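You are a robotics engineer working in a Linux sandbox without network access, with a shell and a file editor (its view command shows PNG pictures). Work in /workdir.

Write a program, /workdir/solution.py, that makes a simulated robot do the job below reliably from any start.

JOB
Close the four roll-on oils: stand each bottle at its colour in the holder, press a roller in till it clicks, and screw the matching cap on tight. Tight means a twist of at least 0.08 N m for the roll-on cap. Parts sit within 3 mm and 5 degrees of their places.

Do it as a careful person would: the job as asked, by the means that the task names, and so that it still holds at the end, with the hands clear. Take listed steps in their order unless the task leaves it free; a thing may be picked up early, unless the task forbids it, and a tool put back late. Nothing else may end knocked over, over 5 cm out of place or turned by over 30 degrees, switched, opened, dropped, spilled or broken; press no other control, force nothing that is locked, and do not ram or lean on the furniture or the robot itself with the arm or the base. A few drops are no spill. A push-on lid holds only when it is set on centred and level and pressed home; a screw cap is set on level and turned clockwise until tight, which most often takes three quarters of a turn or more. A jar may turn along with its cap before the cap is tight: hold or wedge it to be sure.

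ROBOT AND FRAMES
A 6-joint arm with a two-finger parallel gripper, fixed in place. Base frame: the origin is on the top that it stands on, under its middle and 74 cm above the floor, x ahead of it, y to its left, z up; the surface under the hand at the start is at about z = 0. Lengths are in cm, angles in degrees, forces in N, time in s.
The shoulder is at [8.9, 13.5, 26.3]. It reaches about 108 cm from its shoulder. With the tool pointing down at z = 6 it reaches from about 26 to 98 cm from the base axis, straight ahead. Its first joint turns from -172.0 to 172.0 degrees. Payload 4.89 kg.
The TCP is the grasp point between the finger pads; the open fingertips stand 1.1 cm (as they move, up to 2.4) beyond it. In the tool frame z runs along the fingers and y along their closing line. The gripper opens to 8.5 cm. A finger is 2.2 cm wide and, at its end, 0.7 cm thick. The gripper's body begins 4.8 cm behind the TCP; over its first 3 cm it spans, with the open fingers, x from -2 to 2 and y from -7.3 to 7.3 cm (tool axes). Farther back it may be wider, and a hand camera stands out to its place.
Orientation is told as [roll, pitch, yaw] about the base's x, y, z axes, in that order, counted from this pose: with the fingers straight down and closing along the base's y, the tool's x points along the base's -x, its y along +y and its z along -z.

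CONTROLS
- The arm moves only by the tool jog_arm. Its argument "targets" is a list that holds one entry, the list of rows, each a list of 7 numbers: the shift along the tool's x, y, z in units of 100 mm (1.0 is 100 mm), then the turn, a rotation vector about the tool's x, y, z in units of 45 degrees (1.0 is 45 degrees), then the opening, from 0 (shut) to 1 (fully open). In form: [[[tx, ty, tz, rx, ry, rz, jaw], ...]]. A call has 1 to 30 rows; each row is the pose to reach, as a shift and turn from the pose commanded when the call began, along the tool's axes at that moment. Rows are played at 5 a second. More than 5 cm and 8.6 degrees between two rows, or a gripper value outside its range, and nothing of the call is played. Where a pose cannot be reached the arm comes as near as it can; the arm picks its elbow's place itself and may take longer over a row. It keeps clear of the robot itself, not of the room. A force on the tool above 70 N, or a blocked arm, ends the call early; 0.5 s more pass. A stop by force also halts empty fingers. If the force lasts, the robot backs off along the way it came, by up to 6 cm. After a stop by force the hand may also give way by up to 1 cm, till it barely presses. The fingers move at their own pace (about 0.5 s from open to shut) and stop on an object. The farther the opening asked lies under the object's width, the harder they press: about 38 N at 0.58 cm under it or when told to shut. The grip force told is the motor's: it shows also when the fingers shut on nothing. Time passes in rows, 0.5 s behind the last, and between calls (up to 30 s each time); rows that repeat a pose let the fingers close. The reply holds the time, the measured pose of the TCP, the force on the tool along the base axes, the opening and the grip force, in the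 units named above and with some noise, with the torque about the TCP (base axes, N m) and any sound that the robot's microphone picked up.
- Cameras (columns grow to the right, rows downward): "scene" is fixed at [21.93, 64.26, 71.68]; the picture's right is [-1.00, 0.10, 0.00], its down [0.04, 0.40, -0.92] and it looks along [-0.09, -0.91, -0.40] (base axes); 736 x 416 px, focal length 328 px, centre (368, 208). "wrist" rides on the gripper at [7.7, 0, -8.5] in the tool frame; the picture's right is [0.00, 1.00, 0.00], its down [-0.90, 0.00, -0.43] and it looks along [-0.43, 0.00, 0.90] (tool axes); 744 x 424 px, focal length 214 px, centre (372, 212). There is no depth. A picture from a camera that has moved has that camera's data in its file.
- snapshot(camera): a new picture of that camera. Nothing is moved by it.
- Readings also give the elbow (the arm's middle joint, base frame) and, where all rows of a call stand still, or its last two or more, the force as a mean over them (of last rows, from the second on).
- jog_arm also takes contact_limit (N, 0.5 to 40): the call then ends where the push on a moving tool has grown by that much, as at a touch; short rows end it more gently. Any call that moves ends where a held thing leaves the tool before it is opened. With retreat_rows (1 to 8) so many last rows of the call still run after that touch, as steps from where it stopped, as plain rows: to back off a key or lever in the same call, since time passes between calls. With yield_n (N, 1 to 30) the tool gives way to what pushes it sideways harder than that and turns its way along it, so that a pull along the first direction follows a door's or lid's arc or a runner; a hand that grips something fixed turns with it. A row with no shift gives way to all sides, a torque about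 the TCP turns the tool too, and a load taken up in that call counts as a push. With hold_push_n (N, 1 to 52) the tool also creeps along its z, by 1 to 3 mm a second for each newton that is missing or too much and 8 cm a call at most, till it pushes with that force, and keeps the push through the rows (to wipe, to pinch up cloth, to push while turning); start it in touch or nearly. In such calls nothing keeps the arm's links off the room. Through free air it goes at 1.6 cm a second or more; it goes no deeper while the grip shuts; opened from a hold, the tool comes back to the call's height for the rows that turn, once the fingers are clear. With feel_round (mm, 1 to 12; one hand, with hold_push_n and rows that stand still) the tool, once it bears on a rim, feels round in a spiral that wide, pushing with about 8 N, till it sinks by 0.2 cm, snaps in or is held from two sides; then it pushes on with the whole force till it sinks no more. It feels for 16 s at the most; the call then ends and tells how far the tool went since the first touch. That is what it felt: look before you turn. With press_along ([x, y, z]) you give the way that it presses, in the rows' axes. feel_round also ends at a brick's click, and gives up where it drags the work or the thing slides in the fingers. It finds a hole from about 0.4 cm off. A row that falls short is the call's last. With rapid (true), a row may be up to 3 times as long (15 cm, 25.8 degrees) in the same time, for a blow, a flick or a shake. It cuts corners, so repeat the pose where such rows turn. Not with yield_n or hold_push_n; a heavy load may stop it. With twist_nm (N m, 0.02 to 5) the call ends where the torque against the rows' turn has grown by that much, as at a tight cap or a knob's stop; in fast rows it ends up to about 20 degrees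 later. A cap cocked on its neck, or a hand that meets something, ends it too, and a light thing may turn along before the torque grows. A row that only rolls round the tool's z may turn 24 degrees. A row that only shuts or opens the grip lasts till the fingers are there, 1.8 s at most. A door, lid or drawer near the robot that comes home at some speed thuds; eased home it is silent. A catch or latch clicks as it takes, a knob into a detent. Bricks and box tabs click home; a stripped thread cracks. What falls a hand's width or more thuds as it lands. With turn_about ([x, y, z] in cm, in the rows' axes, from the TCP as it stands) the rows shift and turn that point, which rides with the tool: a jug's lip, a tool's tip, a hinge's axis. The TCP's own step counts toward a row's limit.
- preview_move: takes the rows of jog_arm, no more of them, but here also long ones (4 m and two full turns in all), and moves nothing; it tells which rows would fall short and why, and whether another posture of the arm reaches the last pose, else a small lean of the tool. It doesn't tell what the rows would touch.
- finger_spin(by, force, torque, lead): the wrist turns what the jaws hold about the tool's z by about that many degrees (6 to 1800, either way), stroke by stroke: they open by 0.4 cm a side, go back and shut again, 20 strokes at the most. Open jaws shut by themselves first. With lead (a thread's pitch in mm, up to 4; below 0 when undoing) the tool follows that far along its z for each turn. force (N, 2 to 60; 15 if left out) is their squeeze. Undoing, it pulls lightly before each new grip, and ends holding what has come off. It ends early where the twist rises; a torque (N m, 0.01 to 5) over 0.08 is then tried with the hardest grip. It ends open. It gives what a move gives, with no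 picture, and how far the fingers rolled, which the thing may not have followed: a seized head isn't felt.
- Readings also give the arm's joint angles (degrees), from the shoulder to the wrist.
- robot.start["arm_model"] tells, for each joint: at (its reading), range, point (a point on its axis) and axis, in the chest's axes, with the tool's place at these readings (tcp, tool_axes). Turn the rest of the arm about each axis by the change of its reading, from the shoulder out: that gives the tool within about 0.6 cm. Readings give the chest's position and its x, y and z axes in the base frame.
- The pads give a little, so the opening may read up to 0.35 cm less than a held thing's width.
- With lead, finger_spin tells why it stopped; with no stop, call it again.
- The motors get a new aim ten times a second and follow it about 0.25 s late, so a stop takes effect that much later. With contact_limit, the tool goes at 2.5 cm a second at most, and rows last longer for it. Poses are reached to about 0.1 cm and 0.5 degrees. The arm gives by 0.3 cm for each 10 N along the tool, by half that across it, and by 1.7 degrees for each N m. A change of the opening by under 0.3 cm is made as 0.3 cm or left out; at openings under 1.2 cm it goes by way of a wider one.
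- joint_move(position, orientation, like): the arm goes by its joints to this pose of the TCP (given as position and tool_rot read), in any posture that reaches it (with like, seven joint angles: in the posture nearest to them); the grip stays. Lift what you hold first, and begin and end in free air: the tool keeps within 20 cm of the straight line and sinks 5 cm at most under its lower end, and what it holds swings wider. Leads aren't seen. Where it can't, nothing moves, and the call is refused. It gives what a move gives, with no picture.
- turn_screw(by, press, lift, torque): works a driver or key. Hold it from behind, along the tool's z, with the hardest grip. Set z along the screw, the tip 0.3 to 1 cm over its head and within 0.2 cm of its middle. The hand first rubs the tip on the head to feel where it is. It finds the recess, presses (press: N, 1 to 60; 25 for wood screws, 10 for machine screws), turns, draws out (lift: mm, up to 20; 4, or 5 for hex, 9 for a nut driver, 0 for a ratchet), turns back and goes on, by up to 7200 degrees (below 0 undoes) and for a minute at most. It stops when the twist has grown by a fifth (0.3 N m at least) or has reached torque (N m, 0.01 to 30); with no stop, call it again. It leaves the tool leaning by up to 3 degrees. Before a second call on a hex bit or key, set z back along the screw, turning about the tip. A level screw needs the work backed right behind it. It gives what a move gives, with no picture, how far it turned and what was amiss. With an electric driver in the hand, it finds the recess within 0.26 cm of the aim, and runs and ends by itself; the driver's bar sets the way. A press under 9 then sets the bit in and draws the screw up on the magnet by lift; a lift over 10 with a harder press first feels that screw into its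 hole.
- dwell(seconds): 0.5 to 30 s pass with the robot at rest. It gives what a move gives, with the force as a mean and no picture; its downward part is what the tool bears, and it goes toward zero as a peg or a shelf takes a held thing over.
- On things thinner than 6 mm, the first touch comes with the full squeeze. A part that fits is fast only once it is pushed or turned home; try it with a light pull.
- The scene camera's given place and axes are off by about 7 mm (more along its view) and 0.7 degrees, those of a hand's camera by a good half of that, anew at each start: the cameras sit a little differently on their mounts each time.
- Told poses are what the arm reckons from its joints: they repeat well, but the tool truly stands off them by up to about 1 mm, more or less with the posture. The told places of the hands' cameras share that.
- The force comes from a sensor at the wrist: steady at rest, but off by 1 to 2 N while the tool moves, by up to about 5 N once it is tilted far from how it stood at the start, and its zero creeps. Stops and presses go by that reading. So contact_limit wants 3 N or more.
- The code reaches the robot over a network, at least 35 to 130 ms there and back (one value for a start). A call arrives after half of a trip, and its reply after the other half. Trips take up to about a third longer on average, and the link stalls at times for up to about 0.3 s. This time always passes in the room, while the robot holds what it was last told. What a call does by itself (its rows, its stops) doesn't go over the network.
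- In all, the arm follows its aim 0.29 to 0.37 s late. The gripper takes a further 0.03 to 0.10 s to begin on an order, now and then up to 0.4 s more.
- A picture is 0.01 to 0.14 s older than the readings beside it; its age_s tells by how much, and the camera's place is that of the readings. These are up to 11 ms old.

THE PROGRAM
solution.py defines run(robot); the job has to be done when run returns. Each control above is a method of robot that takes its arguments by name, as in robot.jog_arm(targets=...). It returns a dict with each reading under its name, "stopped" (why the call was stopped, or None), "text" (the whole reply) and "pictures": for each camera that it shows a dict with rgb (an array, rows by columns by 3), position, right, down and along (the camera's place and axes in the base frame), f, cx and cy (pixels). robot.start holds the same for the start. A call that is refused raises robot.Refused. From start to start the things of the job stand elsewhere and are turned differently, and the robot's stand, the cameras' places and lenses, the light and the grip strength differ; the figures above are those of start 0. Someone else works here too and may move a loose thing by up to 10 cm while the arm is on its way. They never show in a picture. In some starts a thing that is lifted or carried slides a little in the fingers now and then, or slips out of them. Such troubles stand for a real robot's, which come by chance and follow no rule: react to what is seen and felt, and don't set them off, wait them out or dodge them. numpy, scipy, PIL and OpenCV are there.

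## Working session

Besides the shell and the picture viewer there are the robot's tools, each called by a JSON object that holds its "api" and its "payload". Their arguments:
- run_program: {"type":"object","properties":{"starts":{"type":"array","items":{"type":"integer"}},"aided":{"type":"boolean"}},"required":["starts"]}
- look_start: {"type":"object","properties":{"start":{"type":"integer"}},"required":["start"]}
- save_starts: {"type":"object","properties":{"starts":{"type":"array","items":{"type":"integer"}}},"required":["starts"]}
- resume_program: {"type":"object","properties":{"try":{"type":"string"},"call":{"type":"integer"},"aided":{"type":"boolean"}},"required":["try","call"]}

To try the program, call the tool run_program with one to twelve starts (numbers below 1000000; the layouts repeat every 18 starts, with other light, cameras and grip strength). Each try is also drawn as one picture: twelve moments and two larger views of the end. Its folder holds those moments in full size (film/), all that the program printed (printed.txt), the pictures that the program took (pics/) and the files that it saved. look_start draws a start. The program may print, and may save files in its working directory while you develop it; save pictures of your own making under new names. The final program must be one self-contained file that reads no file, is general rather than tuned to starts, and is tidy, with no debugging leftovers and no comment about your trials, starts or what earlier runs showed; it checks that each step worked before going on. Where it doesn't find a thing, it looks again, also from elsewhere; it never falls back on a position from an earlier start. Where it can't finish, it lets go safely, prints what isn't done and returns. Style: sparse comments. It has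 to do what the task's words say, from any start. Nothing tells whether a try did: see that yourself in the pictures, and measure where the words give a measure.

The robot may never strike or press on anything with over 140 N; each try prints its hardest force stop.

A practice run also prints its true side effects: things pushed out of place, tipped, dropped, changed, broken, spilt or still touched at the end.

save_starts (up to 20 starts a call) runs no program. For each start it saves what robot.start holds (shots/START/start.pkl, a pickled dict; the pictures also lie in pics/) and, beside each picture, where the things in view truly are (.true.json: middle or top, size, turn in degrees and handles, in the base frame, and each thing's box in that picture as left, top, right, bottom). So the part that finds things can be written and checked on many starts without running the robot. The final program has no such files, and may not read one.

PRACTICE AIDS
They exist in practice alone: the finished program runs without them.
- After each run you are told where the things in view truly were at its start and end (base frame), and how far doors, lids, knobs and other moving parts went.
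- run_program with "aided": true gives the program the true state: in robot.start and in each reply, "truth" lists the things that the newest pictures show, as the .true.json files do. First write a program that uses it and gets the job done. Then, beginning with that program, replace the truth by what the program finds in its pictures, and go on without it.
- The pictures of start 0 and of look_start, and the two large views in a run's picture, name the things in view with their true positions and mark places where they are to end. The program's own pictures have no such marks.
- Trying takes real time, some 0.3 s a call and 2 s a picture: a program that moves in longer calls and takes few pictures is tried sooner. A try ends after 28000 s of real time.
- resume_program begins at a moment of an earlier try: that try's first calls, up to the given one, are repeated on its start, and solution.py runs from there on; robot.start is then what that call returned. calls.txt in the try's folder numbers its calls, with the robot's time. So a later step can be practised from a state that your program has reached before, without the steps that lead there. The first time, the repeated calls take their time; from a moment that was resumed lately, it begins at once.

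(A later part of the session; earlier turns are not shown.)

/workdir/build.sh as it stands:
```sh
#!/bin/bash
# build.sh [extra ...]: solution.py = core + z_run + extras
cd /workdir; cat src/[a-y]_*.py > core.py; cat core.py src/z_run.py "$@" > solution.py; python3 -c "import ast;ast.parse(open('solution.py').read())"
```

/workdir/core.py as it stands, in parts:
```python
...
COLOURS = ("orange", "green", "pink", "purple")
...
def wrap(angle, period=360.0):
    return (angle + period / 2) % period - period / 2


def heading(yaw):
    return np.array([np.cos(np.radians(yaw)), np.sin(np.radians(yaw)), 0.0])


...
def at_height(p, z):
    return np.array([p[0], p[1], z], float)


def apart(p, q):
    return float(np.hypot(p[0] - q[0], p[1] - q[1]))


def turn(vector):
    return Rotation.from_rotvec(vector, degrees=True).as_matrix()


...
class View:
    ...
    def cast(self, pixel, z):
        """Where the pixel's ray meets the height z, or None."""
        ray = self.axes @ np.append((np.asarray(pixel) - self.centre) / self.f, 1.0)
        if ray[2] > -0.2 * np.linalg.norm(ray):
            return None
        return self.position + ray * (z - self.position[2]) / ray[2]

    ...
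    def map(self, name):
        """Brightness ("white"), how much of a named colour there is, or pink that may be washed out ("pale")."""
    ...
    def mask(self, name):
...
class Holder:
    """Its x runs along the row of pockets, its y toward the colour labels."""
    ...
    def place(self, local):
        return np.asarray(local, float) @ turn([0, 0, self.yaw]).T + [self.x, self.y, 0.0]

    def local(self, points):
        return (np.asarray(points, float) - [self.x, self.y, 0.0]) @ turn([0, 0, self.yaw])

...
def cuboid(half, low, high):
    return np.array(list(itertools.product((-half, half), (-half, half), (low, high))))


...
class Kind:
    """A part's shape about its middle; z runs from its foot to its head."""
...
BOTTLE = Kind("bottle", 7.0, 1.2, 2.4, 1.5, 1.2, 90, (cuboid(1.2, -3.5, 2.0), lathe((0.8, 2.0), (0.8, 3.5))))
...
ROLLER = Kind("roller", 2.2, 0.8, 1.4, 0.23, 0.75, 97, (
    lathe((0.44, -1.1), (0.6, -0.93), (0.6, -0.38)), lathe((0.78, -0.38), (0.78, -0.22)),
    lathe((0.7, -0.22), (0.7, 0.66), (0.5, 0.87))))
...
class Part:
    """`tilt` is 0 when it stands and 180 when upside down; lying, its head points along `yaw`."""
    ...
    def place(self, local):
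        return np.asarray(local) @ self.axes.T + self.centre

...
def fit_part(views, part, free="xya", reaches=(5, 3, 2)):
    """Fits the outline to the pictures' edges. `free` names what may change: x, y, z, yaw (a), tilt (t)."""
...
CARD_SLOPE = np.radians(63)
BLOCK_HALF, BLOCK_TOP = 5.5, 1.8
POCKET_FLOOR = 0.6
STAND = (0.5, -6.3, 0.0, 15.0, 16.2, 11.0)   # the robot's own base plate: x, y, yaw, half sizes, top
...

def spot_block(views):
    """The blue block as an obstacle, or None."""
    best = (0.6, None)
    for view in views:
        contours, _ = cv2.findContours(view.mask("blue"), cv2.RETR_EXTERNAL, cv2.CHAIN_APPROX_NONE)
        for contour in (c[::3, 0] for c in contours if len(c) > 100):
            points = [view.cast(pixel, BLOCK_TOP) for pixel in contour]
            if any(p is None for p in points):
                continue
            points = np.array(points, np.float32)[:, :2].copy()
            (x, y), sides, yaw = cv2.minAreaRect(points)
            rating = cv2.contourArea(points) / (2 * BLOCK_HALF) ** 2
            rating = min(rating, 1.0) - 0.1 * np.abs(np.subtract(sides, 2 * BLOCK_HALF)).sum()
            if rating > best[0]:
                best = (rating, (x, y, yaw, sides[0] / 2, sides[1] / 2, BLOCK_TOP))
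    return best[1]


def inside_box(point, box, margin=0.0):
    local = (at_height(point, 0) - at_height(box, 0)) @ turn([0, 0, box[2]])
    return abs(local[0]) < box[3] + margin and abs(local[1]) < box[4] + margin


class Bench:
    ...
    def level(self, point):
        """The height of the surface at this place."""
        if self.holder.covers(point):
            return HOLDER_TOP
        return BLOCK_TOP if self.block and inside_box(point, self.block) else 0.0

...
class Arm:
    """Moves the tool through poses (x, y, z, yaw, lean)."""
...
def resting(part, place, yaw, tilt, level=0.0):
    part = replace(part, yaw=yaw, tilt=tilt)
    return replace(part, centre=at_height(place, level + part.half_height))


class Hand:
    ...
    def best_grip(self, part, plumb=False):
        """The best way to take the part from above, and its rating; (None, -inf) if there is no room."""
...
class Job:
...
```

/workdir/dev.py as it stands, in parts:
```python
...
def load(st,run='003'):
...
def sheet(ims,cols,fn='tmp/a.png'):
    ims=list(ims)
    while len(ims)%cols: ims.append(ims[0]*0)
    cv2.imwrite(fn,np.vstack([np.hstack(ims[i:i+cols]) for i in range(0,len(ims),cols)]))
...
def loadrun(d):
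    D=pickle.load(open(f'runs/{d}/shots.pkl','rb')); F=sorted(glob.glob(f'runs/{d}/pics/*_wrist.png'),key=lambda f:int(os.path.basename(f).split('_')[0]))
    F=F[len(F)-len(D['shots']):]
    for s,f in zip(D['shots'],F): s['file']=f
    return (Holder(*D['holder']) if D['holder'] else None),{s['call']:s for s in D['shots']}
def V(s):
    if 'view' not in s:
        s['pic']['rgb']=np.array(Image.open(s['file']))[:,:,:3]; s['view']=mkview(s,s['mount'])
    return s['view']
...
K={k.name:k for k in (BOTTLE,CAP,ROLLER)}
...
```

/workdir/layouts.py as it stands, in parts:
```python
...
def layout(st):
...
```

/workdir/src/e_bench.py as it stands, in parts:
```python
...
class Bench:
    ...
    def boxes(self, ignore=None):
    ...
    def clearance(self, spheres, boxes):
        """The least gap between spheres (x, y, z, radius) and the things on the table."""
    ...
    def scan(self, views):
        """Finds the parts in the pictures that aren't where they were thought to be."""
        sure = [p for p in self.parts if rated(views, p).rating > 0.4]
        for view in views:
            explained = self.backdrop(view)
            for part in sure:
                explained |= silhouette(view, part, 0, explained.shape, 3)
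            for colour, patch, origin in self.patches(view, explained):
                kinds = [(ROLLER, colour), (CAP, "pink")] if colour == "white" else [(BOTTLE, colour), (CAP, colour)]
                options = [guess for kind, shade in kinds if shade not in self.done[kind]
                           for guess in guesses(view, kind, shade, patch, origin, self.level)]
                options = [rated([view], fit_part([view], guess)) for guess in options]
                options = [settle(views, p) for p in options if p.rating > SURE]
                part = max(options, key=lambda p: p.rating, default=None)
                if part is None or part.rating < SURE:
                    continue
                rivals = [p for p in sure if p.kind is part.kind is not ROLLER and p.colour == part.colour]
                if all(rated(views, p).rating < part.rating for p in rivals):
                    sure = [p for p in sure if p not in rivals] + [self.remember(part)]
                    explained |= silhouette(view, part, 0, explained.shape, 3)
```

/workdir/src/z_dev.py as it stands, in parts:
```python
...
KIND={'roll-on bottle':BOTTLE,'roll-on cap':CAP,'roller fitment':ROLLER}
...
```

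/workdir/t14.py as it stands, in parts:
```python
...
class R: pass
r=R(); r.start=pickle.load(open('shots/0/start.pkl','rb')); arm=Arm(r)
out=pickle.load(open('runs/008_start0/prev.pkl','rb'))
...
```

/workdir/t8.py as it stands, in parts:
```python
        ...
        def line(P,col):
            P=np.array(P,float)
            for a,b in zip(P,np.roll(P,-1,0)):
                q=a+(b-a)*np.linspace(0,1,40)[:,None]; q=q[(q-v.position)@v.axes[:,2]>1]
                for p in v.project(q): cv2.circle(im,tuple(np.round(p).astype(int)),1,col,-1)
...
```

View /workdir/tmp/a.png

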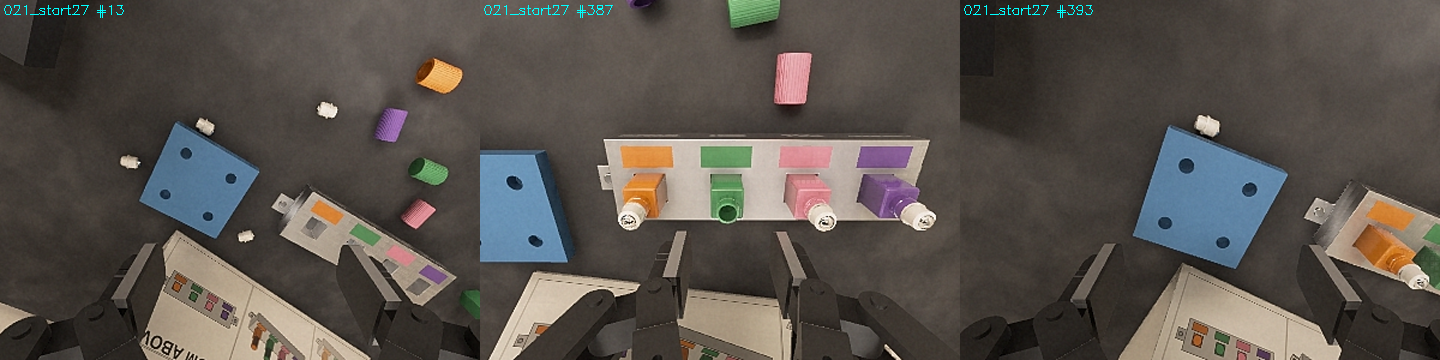

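```bash
cd /workdir && cat layouts.py; python3 - <<'E'
from layouts import *
for st in range(18):
    if st==9: continue
    T,h,s=layout(st)
    print(st,'%.1f %.1f %.1f'%(h.x,h.y,h.yaw),[(t['name'],t['centre'],t['yaw']) for t in T if t['name'] not in KIND])
E
grep -h "Holder(" runs/02*_start22/trace.txt runs/01*_start4/trace.txt | sed 's/np.float64//g' | cut -c150-
```

```text
from dev import *
import json,glob
def layout(st):
    T={}
    for f in sorted(glob.glob(f'shots/{st}/pics/*.true.json')):
        d=json.load(open(f)); L=d.get('things',d)
        for t in L: T[(t['name'],tuple(t['centre']))]=t
    for f in glob.glob(f'runs/003_start{st}/shots.pkl'):
        for t in pickle.load(open(f,'rb'))['things']:
            if not any(k[0]==t['name'] and apart(k[1],t['centre'])<6 for k in T): T[(t['name'],tuple(t['centre']))]=t
    s=pickle.load(open(f'shots/{st}/start.pkl','rb'))
    r,h=max([spot_holder(View(s['pictures'][c],np.zeros(6))) for c in('wrist','scene')],key=lambda c:c[0])
    return list(T.values()),h,s
if __name__=='__main__':
    ims=[]
    for st in range(18):
        if st==9: continue
        T,h,s=layout(st); k=3
        im=np.full((330,330,3),40,np.uint8); P=lambda p:(int((p[0]+5)*k),int((25-p[1])*k))
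        def box(x,y,yaw,a,b,c):
            pts=[P(np.array([x,y,0])+turn([0,0,yaw])@[i*a,j*b,0]) for i,j in((1,1),(1,-1),(-1,-1),(-1,1))]; cv2.polylines(im,[np.array(pts)],True,c,1)
        box(*STAND[:5],(120,120,120))
        if h: box(h.x,h.y,h.yaw,12.5,3.5,(255,255,255))
        for t in T:
            c=t['centre']
            if t['name'] in KIND: cv2.circle(im,P(c),4 if 'roller' not in t['name'] else 2,{'roll-on bottle':(0,0,255),'roll-on cap':(0,255,0),'roller fitment':(255,255,255)}[t['name']],-1)
            elif 'leaf' in t['name']: box(c[0],c[1],t['yaw'],21,9.6,(0,255,255))
            else: box(c[0],c[1],t['yaw'],t['size'][0]/2,t['size'][1]/2,(255,128,0))
        cv2.drawMarker(im,P(s['position']),(255,0,255),0,8); cv2.putText(im,str(st),(300,20),0,.5,(255,255,0),1)
        cv2.rectangle(im,(0,0),(329,329),(90,90,90)); ims.append(im)
    sheet(ims,5)
0 44.9 -23.0 -0.5 []
1 39.7 -28.6 0.1 [('roll-on leaflet', [41.3, -54.0, 13.3], 178.0)]
2 50.3 -28.5 0.4 [('roll-on leaflet', [47.3, -55.8, 13.3], 178.0), ('roller block', [25.5, -32.0, 0.9], 180.0)]
3 50.3 -28.8 -0.3 [('roller block', [25.5, -32.0, 0.9], 180.0)]
4 44.2 -26.4 -0.1 []
5 54.5 -23.7 -0.3 []
6 54.7 -23.6 0.1 [('roller block', [30.5, -27.0, 0.9], 180.0)]
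7 49.5 -27.8 -0.1 [('roll-on leaflet', [48.6, -53.3, 13.3], 174.0), ('roller block', [25.5, -32.0, 0.9], 180.0)]
8 49.5 -29.1 0.0 []
10 50.3 -29.2 -0.5 [('roll-on leaflet', [43.1, -52.5, 13.3], 174.0), ('roller block', [25.5, -32.0, 0.9], 180.0)]
11 54.9 -29.0 -0.1 [('roll-on leaflet', [54.1, -50.6, 13.3], -179.0), ('roller block', [30.5, -32.0, 0.9], 180.0)]
12 54.4 -29.0 0.1 [('roller block', [30.5, -32.0, 0.9], 180.0), ('roll-on leaflet', [51.2, -52.0, 13.3], -178.0)]
13 19.9 -49.9 -90.1 [('roller block', [17.8, -25.3, 0.9], 90.0), ('roll-on leaflet', [-5.4, -57.3, 13.3], 92.0)]
14 55.4 -23.6 -0.3 []
15 55.4 -28.6 -0.4 [('roller block', [30.5, -34.1, 0.9], -147.0), ('roll-on leaflet', [62.5, -54.8, 13.3], 177.0)]
16 54.8 -23.2 -0.2 [('roll-on leaflet', [53.7, -49.2, 13.3], 175.0), ('roller block', [28.3, -25.9, 0.9], 175.0)]
17 21.5 -50.0 -89.4 [('roll-on leaflet', [-1.3, -54.2, 13.3], 95.0), ('roller block', [17.8, -25.3, 0.9], 90.0)]
4 0.06 0.19] (array([ 50.5605529 , -41.65431184,   0.        ]), (2.2480536356913783)) (21.343048095703125, -25.49802589416504, 78.8232650756836, 5.769683837890625, 5.680036544799805, 1.8)grep: runs/01*_start4/trace.txt: No such file or directory
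```

```bash
cd /workdir && python3 - <<'E'
def sub(f,a,b):
    s=open(f).read(); assert s.count(a)==1,(f,a,s.count(a)); open(f,'w').write(s.replace(a,b))
sub('src/e_bench.py','''BLOCK_HALF, BLOCK_TOP = 5.5, 1.8
''','''BLOCK = Kind("block", 1.8, 5.5, 11.0, 0.0, 0.9, 0, (cuboid(5.5, -0.9, 0.9),))
''')
s=open('src/e_bench.py').read()
i=s.index('def spot_block'); j=s.index('def inside_box')
s=s[:i]+'''def spot_block(views):
    """The blue block as an obstacle (x, y, yaw, half sizes, top), or None."""
    best = (0.6, None)
    for view in views:
        contours, _ = cv2.findContours(view.mask("blue"), cv2.RETR_EXTERNAL, cv2.CHAIN_APPROX_NONE)
        for contour in (c[::3, 0] for c in contours if len(c) > 100):
            points = [view.cast(pixel, BLOCK.length) for pixel in contour]
            if any(p is None for p in points):
                continue
            points = np.array(points, np.float32)[:, :2].copy()
            middle, sides, yaw = cv2.minAreaRect(points)
            rating = min(cv2.contourArea(points) / BLOCK.width ** 2, 1.0)
            rating -= 0.1 * np.abs(np.subtract(sides, BLOCK.width)).sum()
            if rating > best[0]:
                best = (rating, Part(BLOCK, "blue", at_height(middle, BLOCK.length / 2), yaw))
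    if best[1] is None:
        return None
    block = fit_part(views, best[1], reaches=(9, 5, 3, 2))
    return (*block.centre[:2], block.yaw, BLOCK.radius, BLOCK.radius, BLOCK.length)


'''+s[j:]
s=s.replace('return BLOCK_TOP if','return BLOCK.length if')
open('src/e_bench.py','w').write(s)
E
./build.sh; grep -n "BLOCK_" core.py; cat > t29.py <<'E'
from dev import *
import sys
for d in sys.argv[1:]:
    d=d.split('/')[-1]
    h,S=loadrun(d); L=list(S.values()); m=L[-1]['mount']
    T=[t for s in L for t in s['truth'] or [] if 'block' in t['name']]
    if not T: continue
    t=T[0]
    wide=[s for s in L[:6] if s['tag']=='' or s['tag'].startswith('survey')][:4]
    for s in wide: s['mount']=m
    b=spot_block([V(s) for s in wide])
    e=lambda b:np.r_[np.array(b[:2])-t['centre'][:2],wrap(b[2]-t['yaw'],90)]
    E=[]
    for s in L[7:]:
        b2=spot_block([V(s)]); s.pop('view')
        if b2: E.append(e(b2))
    E=np.array(E)
    print(d,e(b) if b else None,'| later',len(E),np.abs(E).max(0) if len(E) else '', 'moved' if np.ptp([t['centre'] for t in T],axis=0).max()>0.15 else '')
E
python3 t29.py runs/018_* runs/020_* runs/021_* 2>&1 | tail -20
```

```text
018_start20 [-0.1  -0.19  0.  ] | later 15 [0.27 0.42 0.26] 
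018_start23 [-0.1 -0.1  0.1] | later 12 [0.3  0.32 0.29] 
018_start24 [-0.06 -0.09  0.13] | later 10 [0.19 0.19 0.33] 
018_start26 [0.01 0.   0.18] | later 15 [0.21 0.07 0.47] 
018_start31 [-0.09  0.08  0.11] | later 7 [0.24 0.29 0.32] 
018_start33 [-0.05 -0.08 -0.11] | later 12 [0.18 0.2  0.38] 
018_start34 [-0.08 -0.04  0.12] | later 7 [0.3  0.07 0.19] 
018_start35 [0.01 0.14 0.21] | later 19 [0.28 0.55 0.79] 
020_start18 [-0.04 -0.09  0.3 ] | later 9 [0.11 0.29 0.98] 
020_start21 [-0.1  0.   0. ] | later 54 [0.53 0.21 1.25] 
020_start22 [-0.08  0.01  0.2 ] | later 13 [0.31 0.14 0.42] 
020_start25 [-0.03 -0.05  0.31] | later 39 [0.93 0.73 1.45] 
021_start19 [-0.08 -0.01 -0.  ] | later 13 [0.84 0.43 1.2 ] 
021_start27 [-0.06  0.03  0.09] | later 21 [0.61 0.48 0.3 ] 
```

```bash
cd /workdir && python3 - <<'E'
def sub(f,a,b):
    s=open(f).read(); assert s.count(a)==1,(f,a,s.count(a)); open(f,'w').write(s.replace(a,b))
sub('src/e_bench.py','''        """Finds the parts in the pictures that aren't where they were thought to be."""
''','''        """Finds the things in the pictures that aren't where they were thought to be."""
        new, old = spot_block(views), self.block
        if new and (not old or apart(new, old) > 1.5 or abs(wrap(new[2] - old[2], 90)) > 8):
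            self.block = new
''')
E
./build.sh; cat > t30.py <<'E'
from dev import *
import sys
from multiprocessing import Pool
class R: pass
def scene(k):
    r=R(); r.start=pickle.load(open('shots/0/start.pkl','rb')); arm=Arm(r)
    h=[Holder(55,-23.45,0,COLOURS),Holder(20.4,-46.85,-90,COLOURS),Holder(40,-28.5,0,COLOURS)][k]
    job=Job(arm,h); b=job.bench
    b.card=[(np.array([51.7,-38.1,0]),-8.3),(np.array([4.3,-57,0]),-88),(np.array([41.6,-44.3,0]),-2)][k]
    b.block=[(30.5,-27,0,5.5,5.5,1.8),(17.8,-25.3,90,5.5,5.5,1.8),(15.5,-32,0,5.5,5.5,1.8)][k]
    b.trodden+=[h.place([x,y,0]) for x in (-35,35) for y in (-10,18)]
    return job
def body_gap(b,p):
    reach=p.kind.length/2-0.6*p.kind.radius
    sp=np.array([[*p.place([0,0,z]),p.kind.radius] for z in (-reach,0,reach)])
    return b.clearance(sp,b.boxes(p))
def trial(a):
    k,kind,seed=a; rng=np.random.default_rng(seed); job=scene(k); b=job.bench; kind=K[kind]
    if kind is not BOTTLE: b.done[BOTTLE]=set(COLOURS); b.done[ROLLER]=set(COLOURS[:3] if kind is ROLLER else COLOURS)
    else: b.done[BOTTLE]=set(COLOURS[:3])
    while True:
        c=b.holder.place([rng.uniform(-35,22),rng.uniform(-16,9),0])
        tilt=0 if kind is BOTTLE else kind.lying_tilt
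        p=resting(Part(kind,'green',c),c,rng.uniform(-180,180),tilt)
        if 0.15<body_gap(b,p)<3: break
    b.parts=[p]
    g,r=job.hand.best_grip(p)
    return k,kind.name,p.centre,p.yaw,r,body_gap(b,p)
if __name__=='__main__':
    A=[(k,kind,s) for k in range(3) for kind in ('roller','cap','bottle') for s in range(int(sys.argv[1]))]
    with Pool(2) as P: Rs=P.map(trial,A)
    ims=[]
    for k in range(3):
      for kind in ('roller','cap','bottle'):
        job=scene(k); b=job.bench; sc=7; im=np.full((300,460,3),40,np.uint8)
        P=lambda p:(lambda l:(int((l[0]+39)*sc),int((14-l[1])*sc)))(b.holder.local(at_height(p,0)))
        for x,y,yaw,a,bb,_ in list(b.boxes())+[(*(b.card[0]+heading(b.card[1]-90)*9.6)[:2],b.card[1],21,9.6,0)]:
            cv2.polylines(im,[np.array([P(np.array([x,y,0])+turn([0,0,yaw])@[i*a,j*bb,0]) for i,j in((1,1),(1,-1),(-1,-1),(-1,1))])],True,(200,200,200),1)
        X=[r for r in Rs if r[0]==k and r[1]==kind]
        for _,_,c,yaw,r,g in X:
            col=(0,0,255) if r<-50 else (0,200,0); L=0.3 if kind=='bottle' else K[kind].length/2
            cv2.line(im,P(c-L*heading(yaw)),P(c+L*heading(yaw)),col,2)
        cv2.putText(im,'%d %s %.2f'%(k,kind,np.mean([r[4]<-50 for r in X])),(3,14),0,.5,(255,255,0),1); ims.append(im)
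    sheet(ims,3)
E
time python3 t30.py 100
```

```text
real	0m21.078s
user	0m40.630s
sys	0m0.206s
```

View /workdir/tmp/a.png

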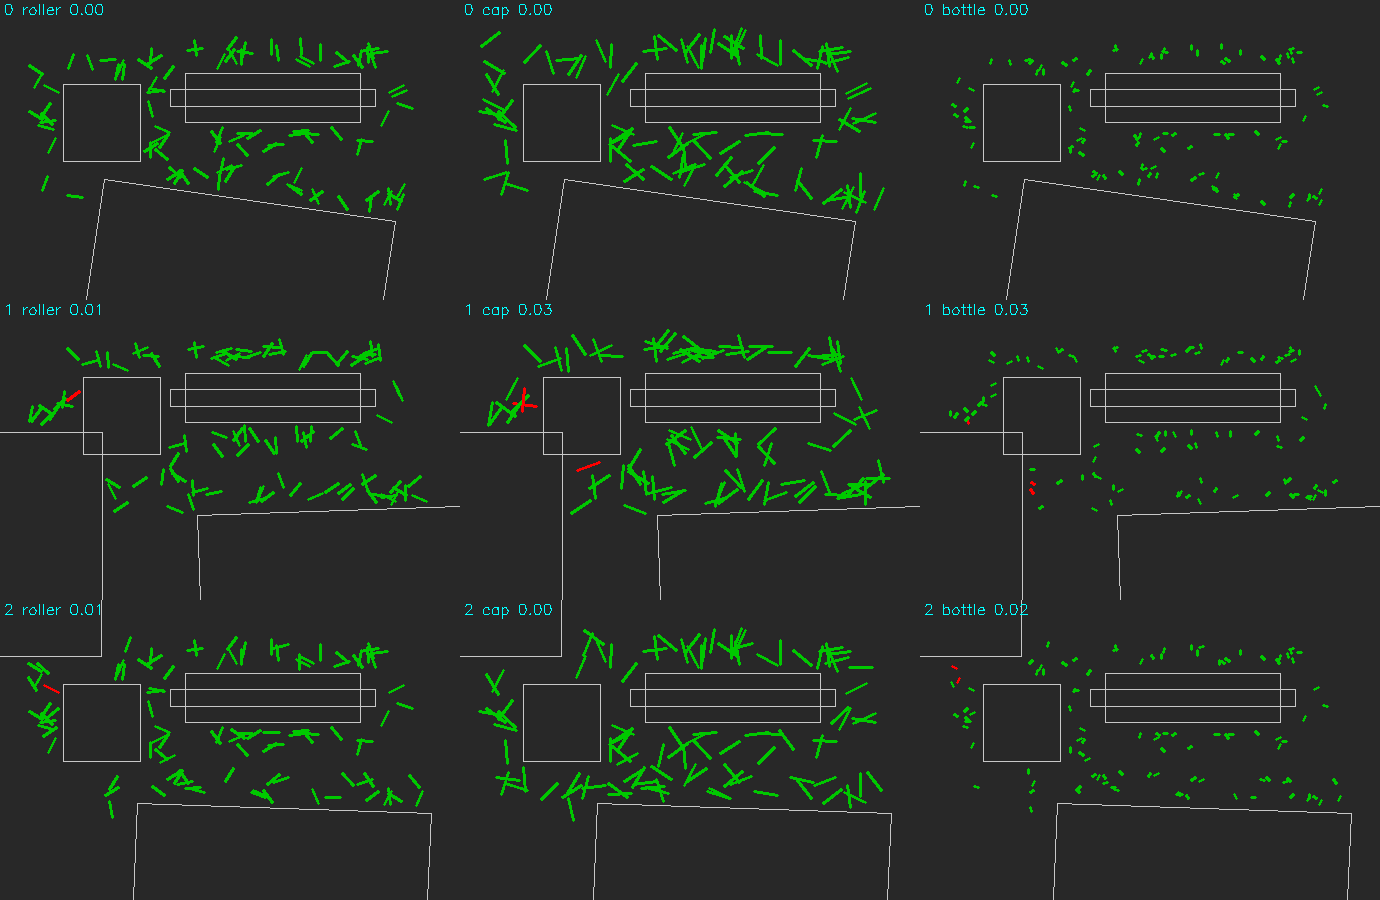

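```bash
cd /workdir && cat > t31.py <<'E'
from t30 import *
from layouts import layout
def trial(a):
    kind,seed=a; rng=np.random.default_rng(seed); job=scene(0); b=job.bench; kind=K[kind]; b.block=None; b.card=None
    b.done[BOTTLE]=set(COLOURS)
    while True:
        c=np.array([rng.uniform(0,38),rng.uniform(-45,12),0])
        p=resting(Part(kind,'green',c),c,rng.uniform(-180,180),kind.lying_tilt)
        if 0.15<body_gap(b,p): break
    b.parts=[p]
    g,r=job.hand.best_grip(p)
    return p.centre,p.yaw,r,g and g.lean
if __name__=='__main__':
    with Pool(2) as P: Rs=P.map(trial,[('roller',s) for s in range(900)])
    sc=12; im=np.full((800,700,3),40,np.uint8); P=lambda p:(int((p[0]+15)*sc),int((15-p[1])*sc))
    x,y,yaw,a,bb,_=STAND
    cv2.polylines(im,[np.array([P(np.array([x,y,0])+turn([0,0,yaw])@[i*a,j*bb,0]) for i,j in((1,1),(1,-1),(-1,-1),(-1,1))])],True,(200,200,200),1)
    for c,yaw,r,lean in Rs:
        col=(0,0,255) if r<-50 else (0,200,0) if not lean else (0,200,200)
        cv2.line(im,P(c-.6*heading(yaw)),P(c+.6*heading(yaw)),col,2)
    for st in range(18):
        if st==9: continue
        for t in layout(st)[0]:
            if t['name'] in KIND: cv2.circle(im,P(t['centre']),6,(255,255,255),-1)
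    cv2.imwrite('tmp/a.png',im)
E
time python3 t31.py; ls runs/021_start27/film | head -20
```

```text
00_0s.png
01_50s.png
02_88s.png
03_144s.png
04_206s.png
05_323s.png
06_466s.png
07_678s.png
08_793s.png
09_983s.png
10_1175s.png
11_1378s.png
real	0m18.620s
user	0m32.327s
sys	0m1.128s
```

View /workdir/tmp/a.png

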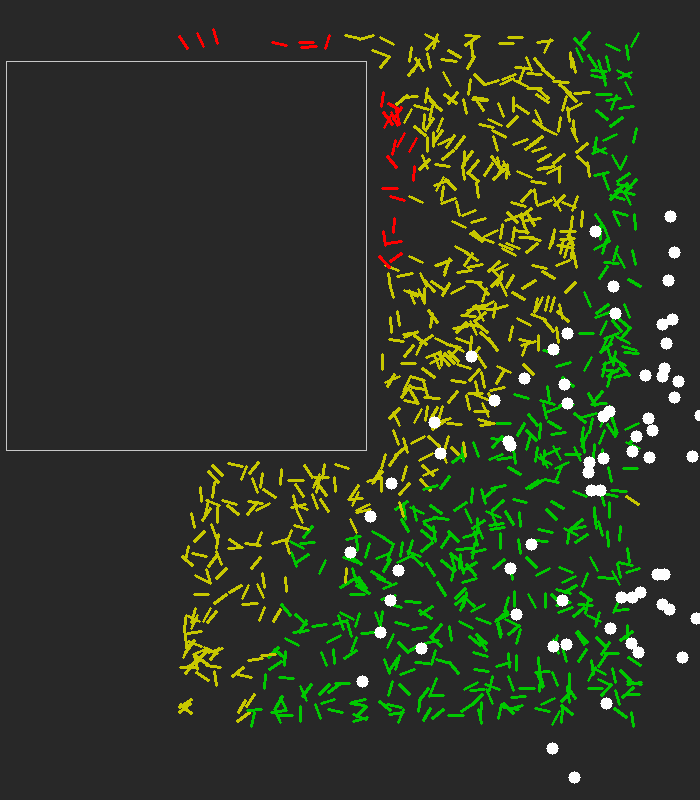

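View /workdir/runs/021_start27/film.png

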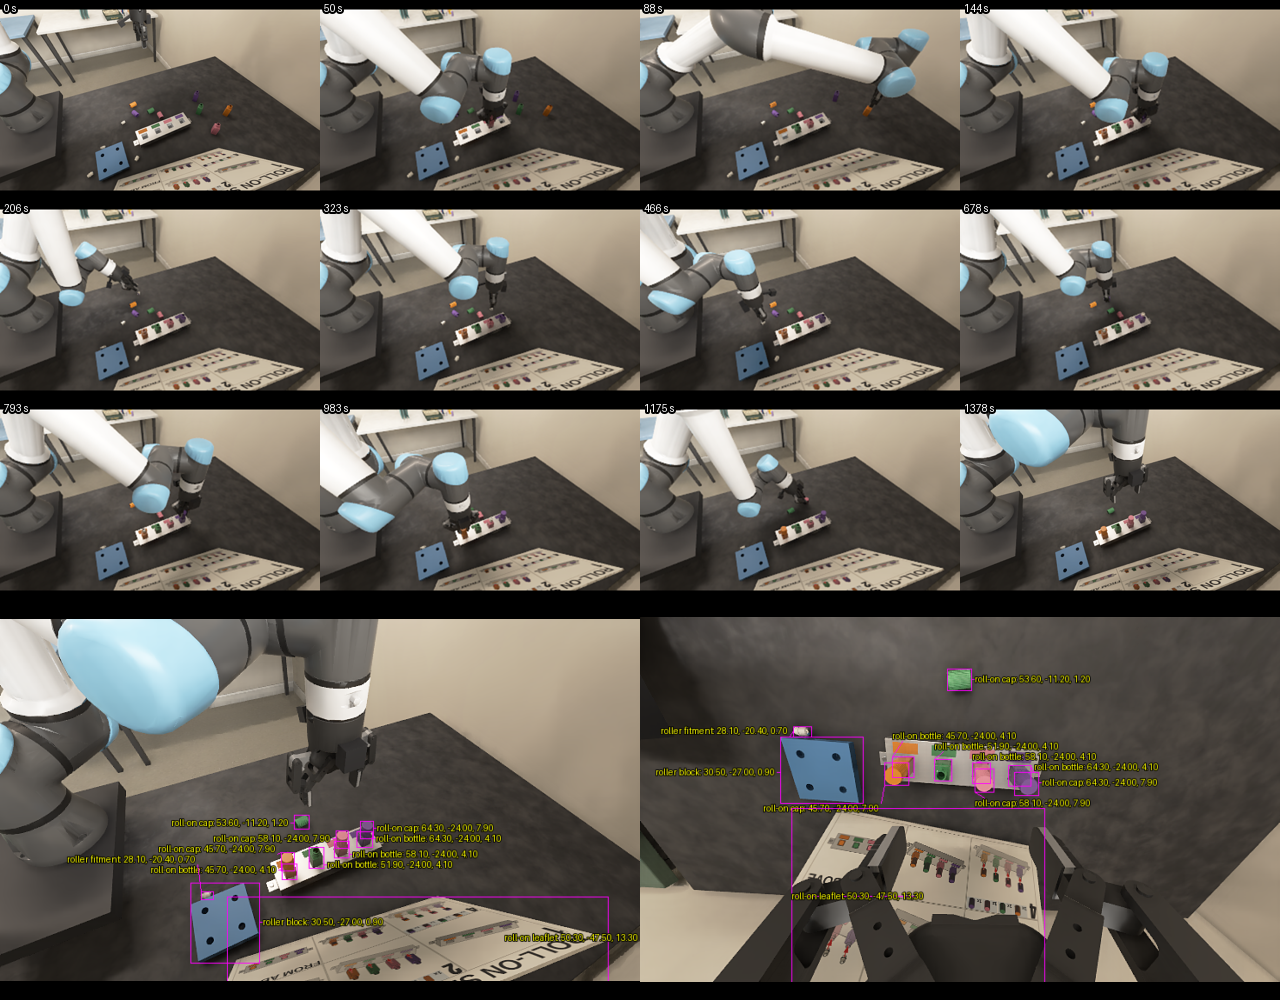

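```bash
cd /workdir && ./build.sh src/z_dev.py
```

```text
(no output)
```

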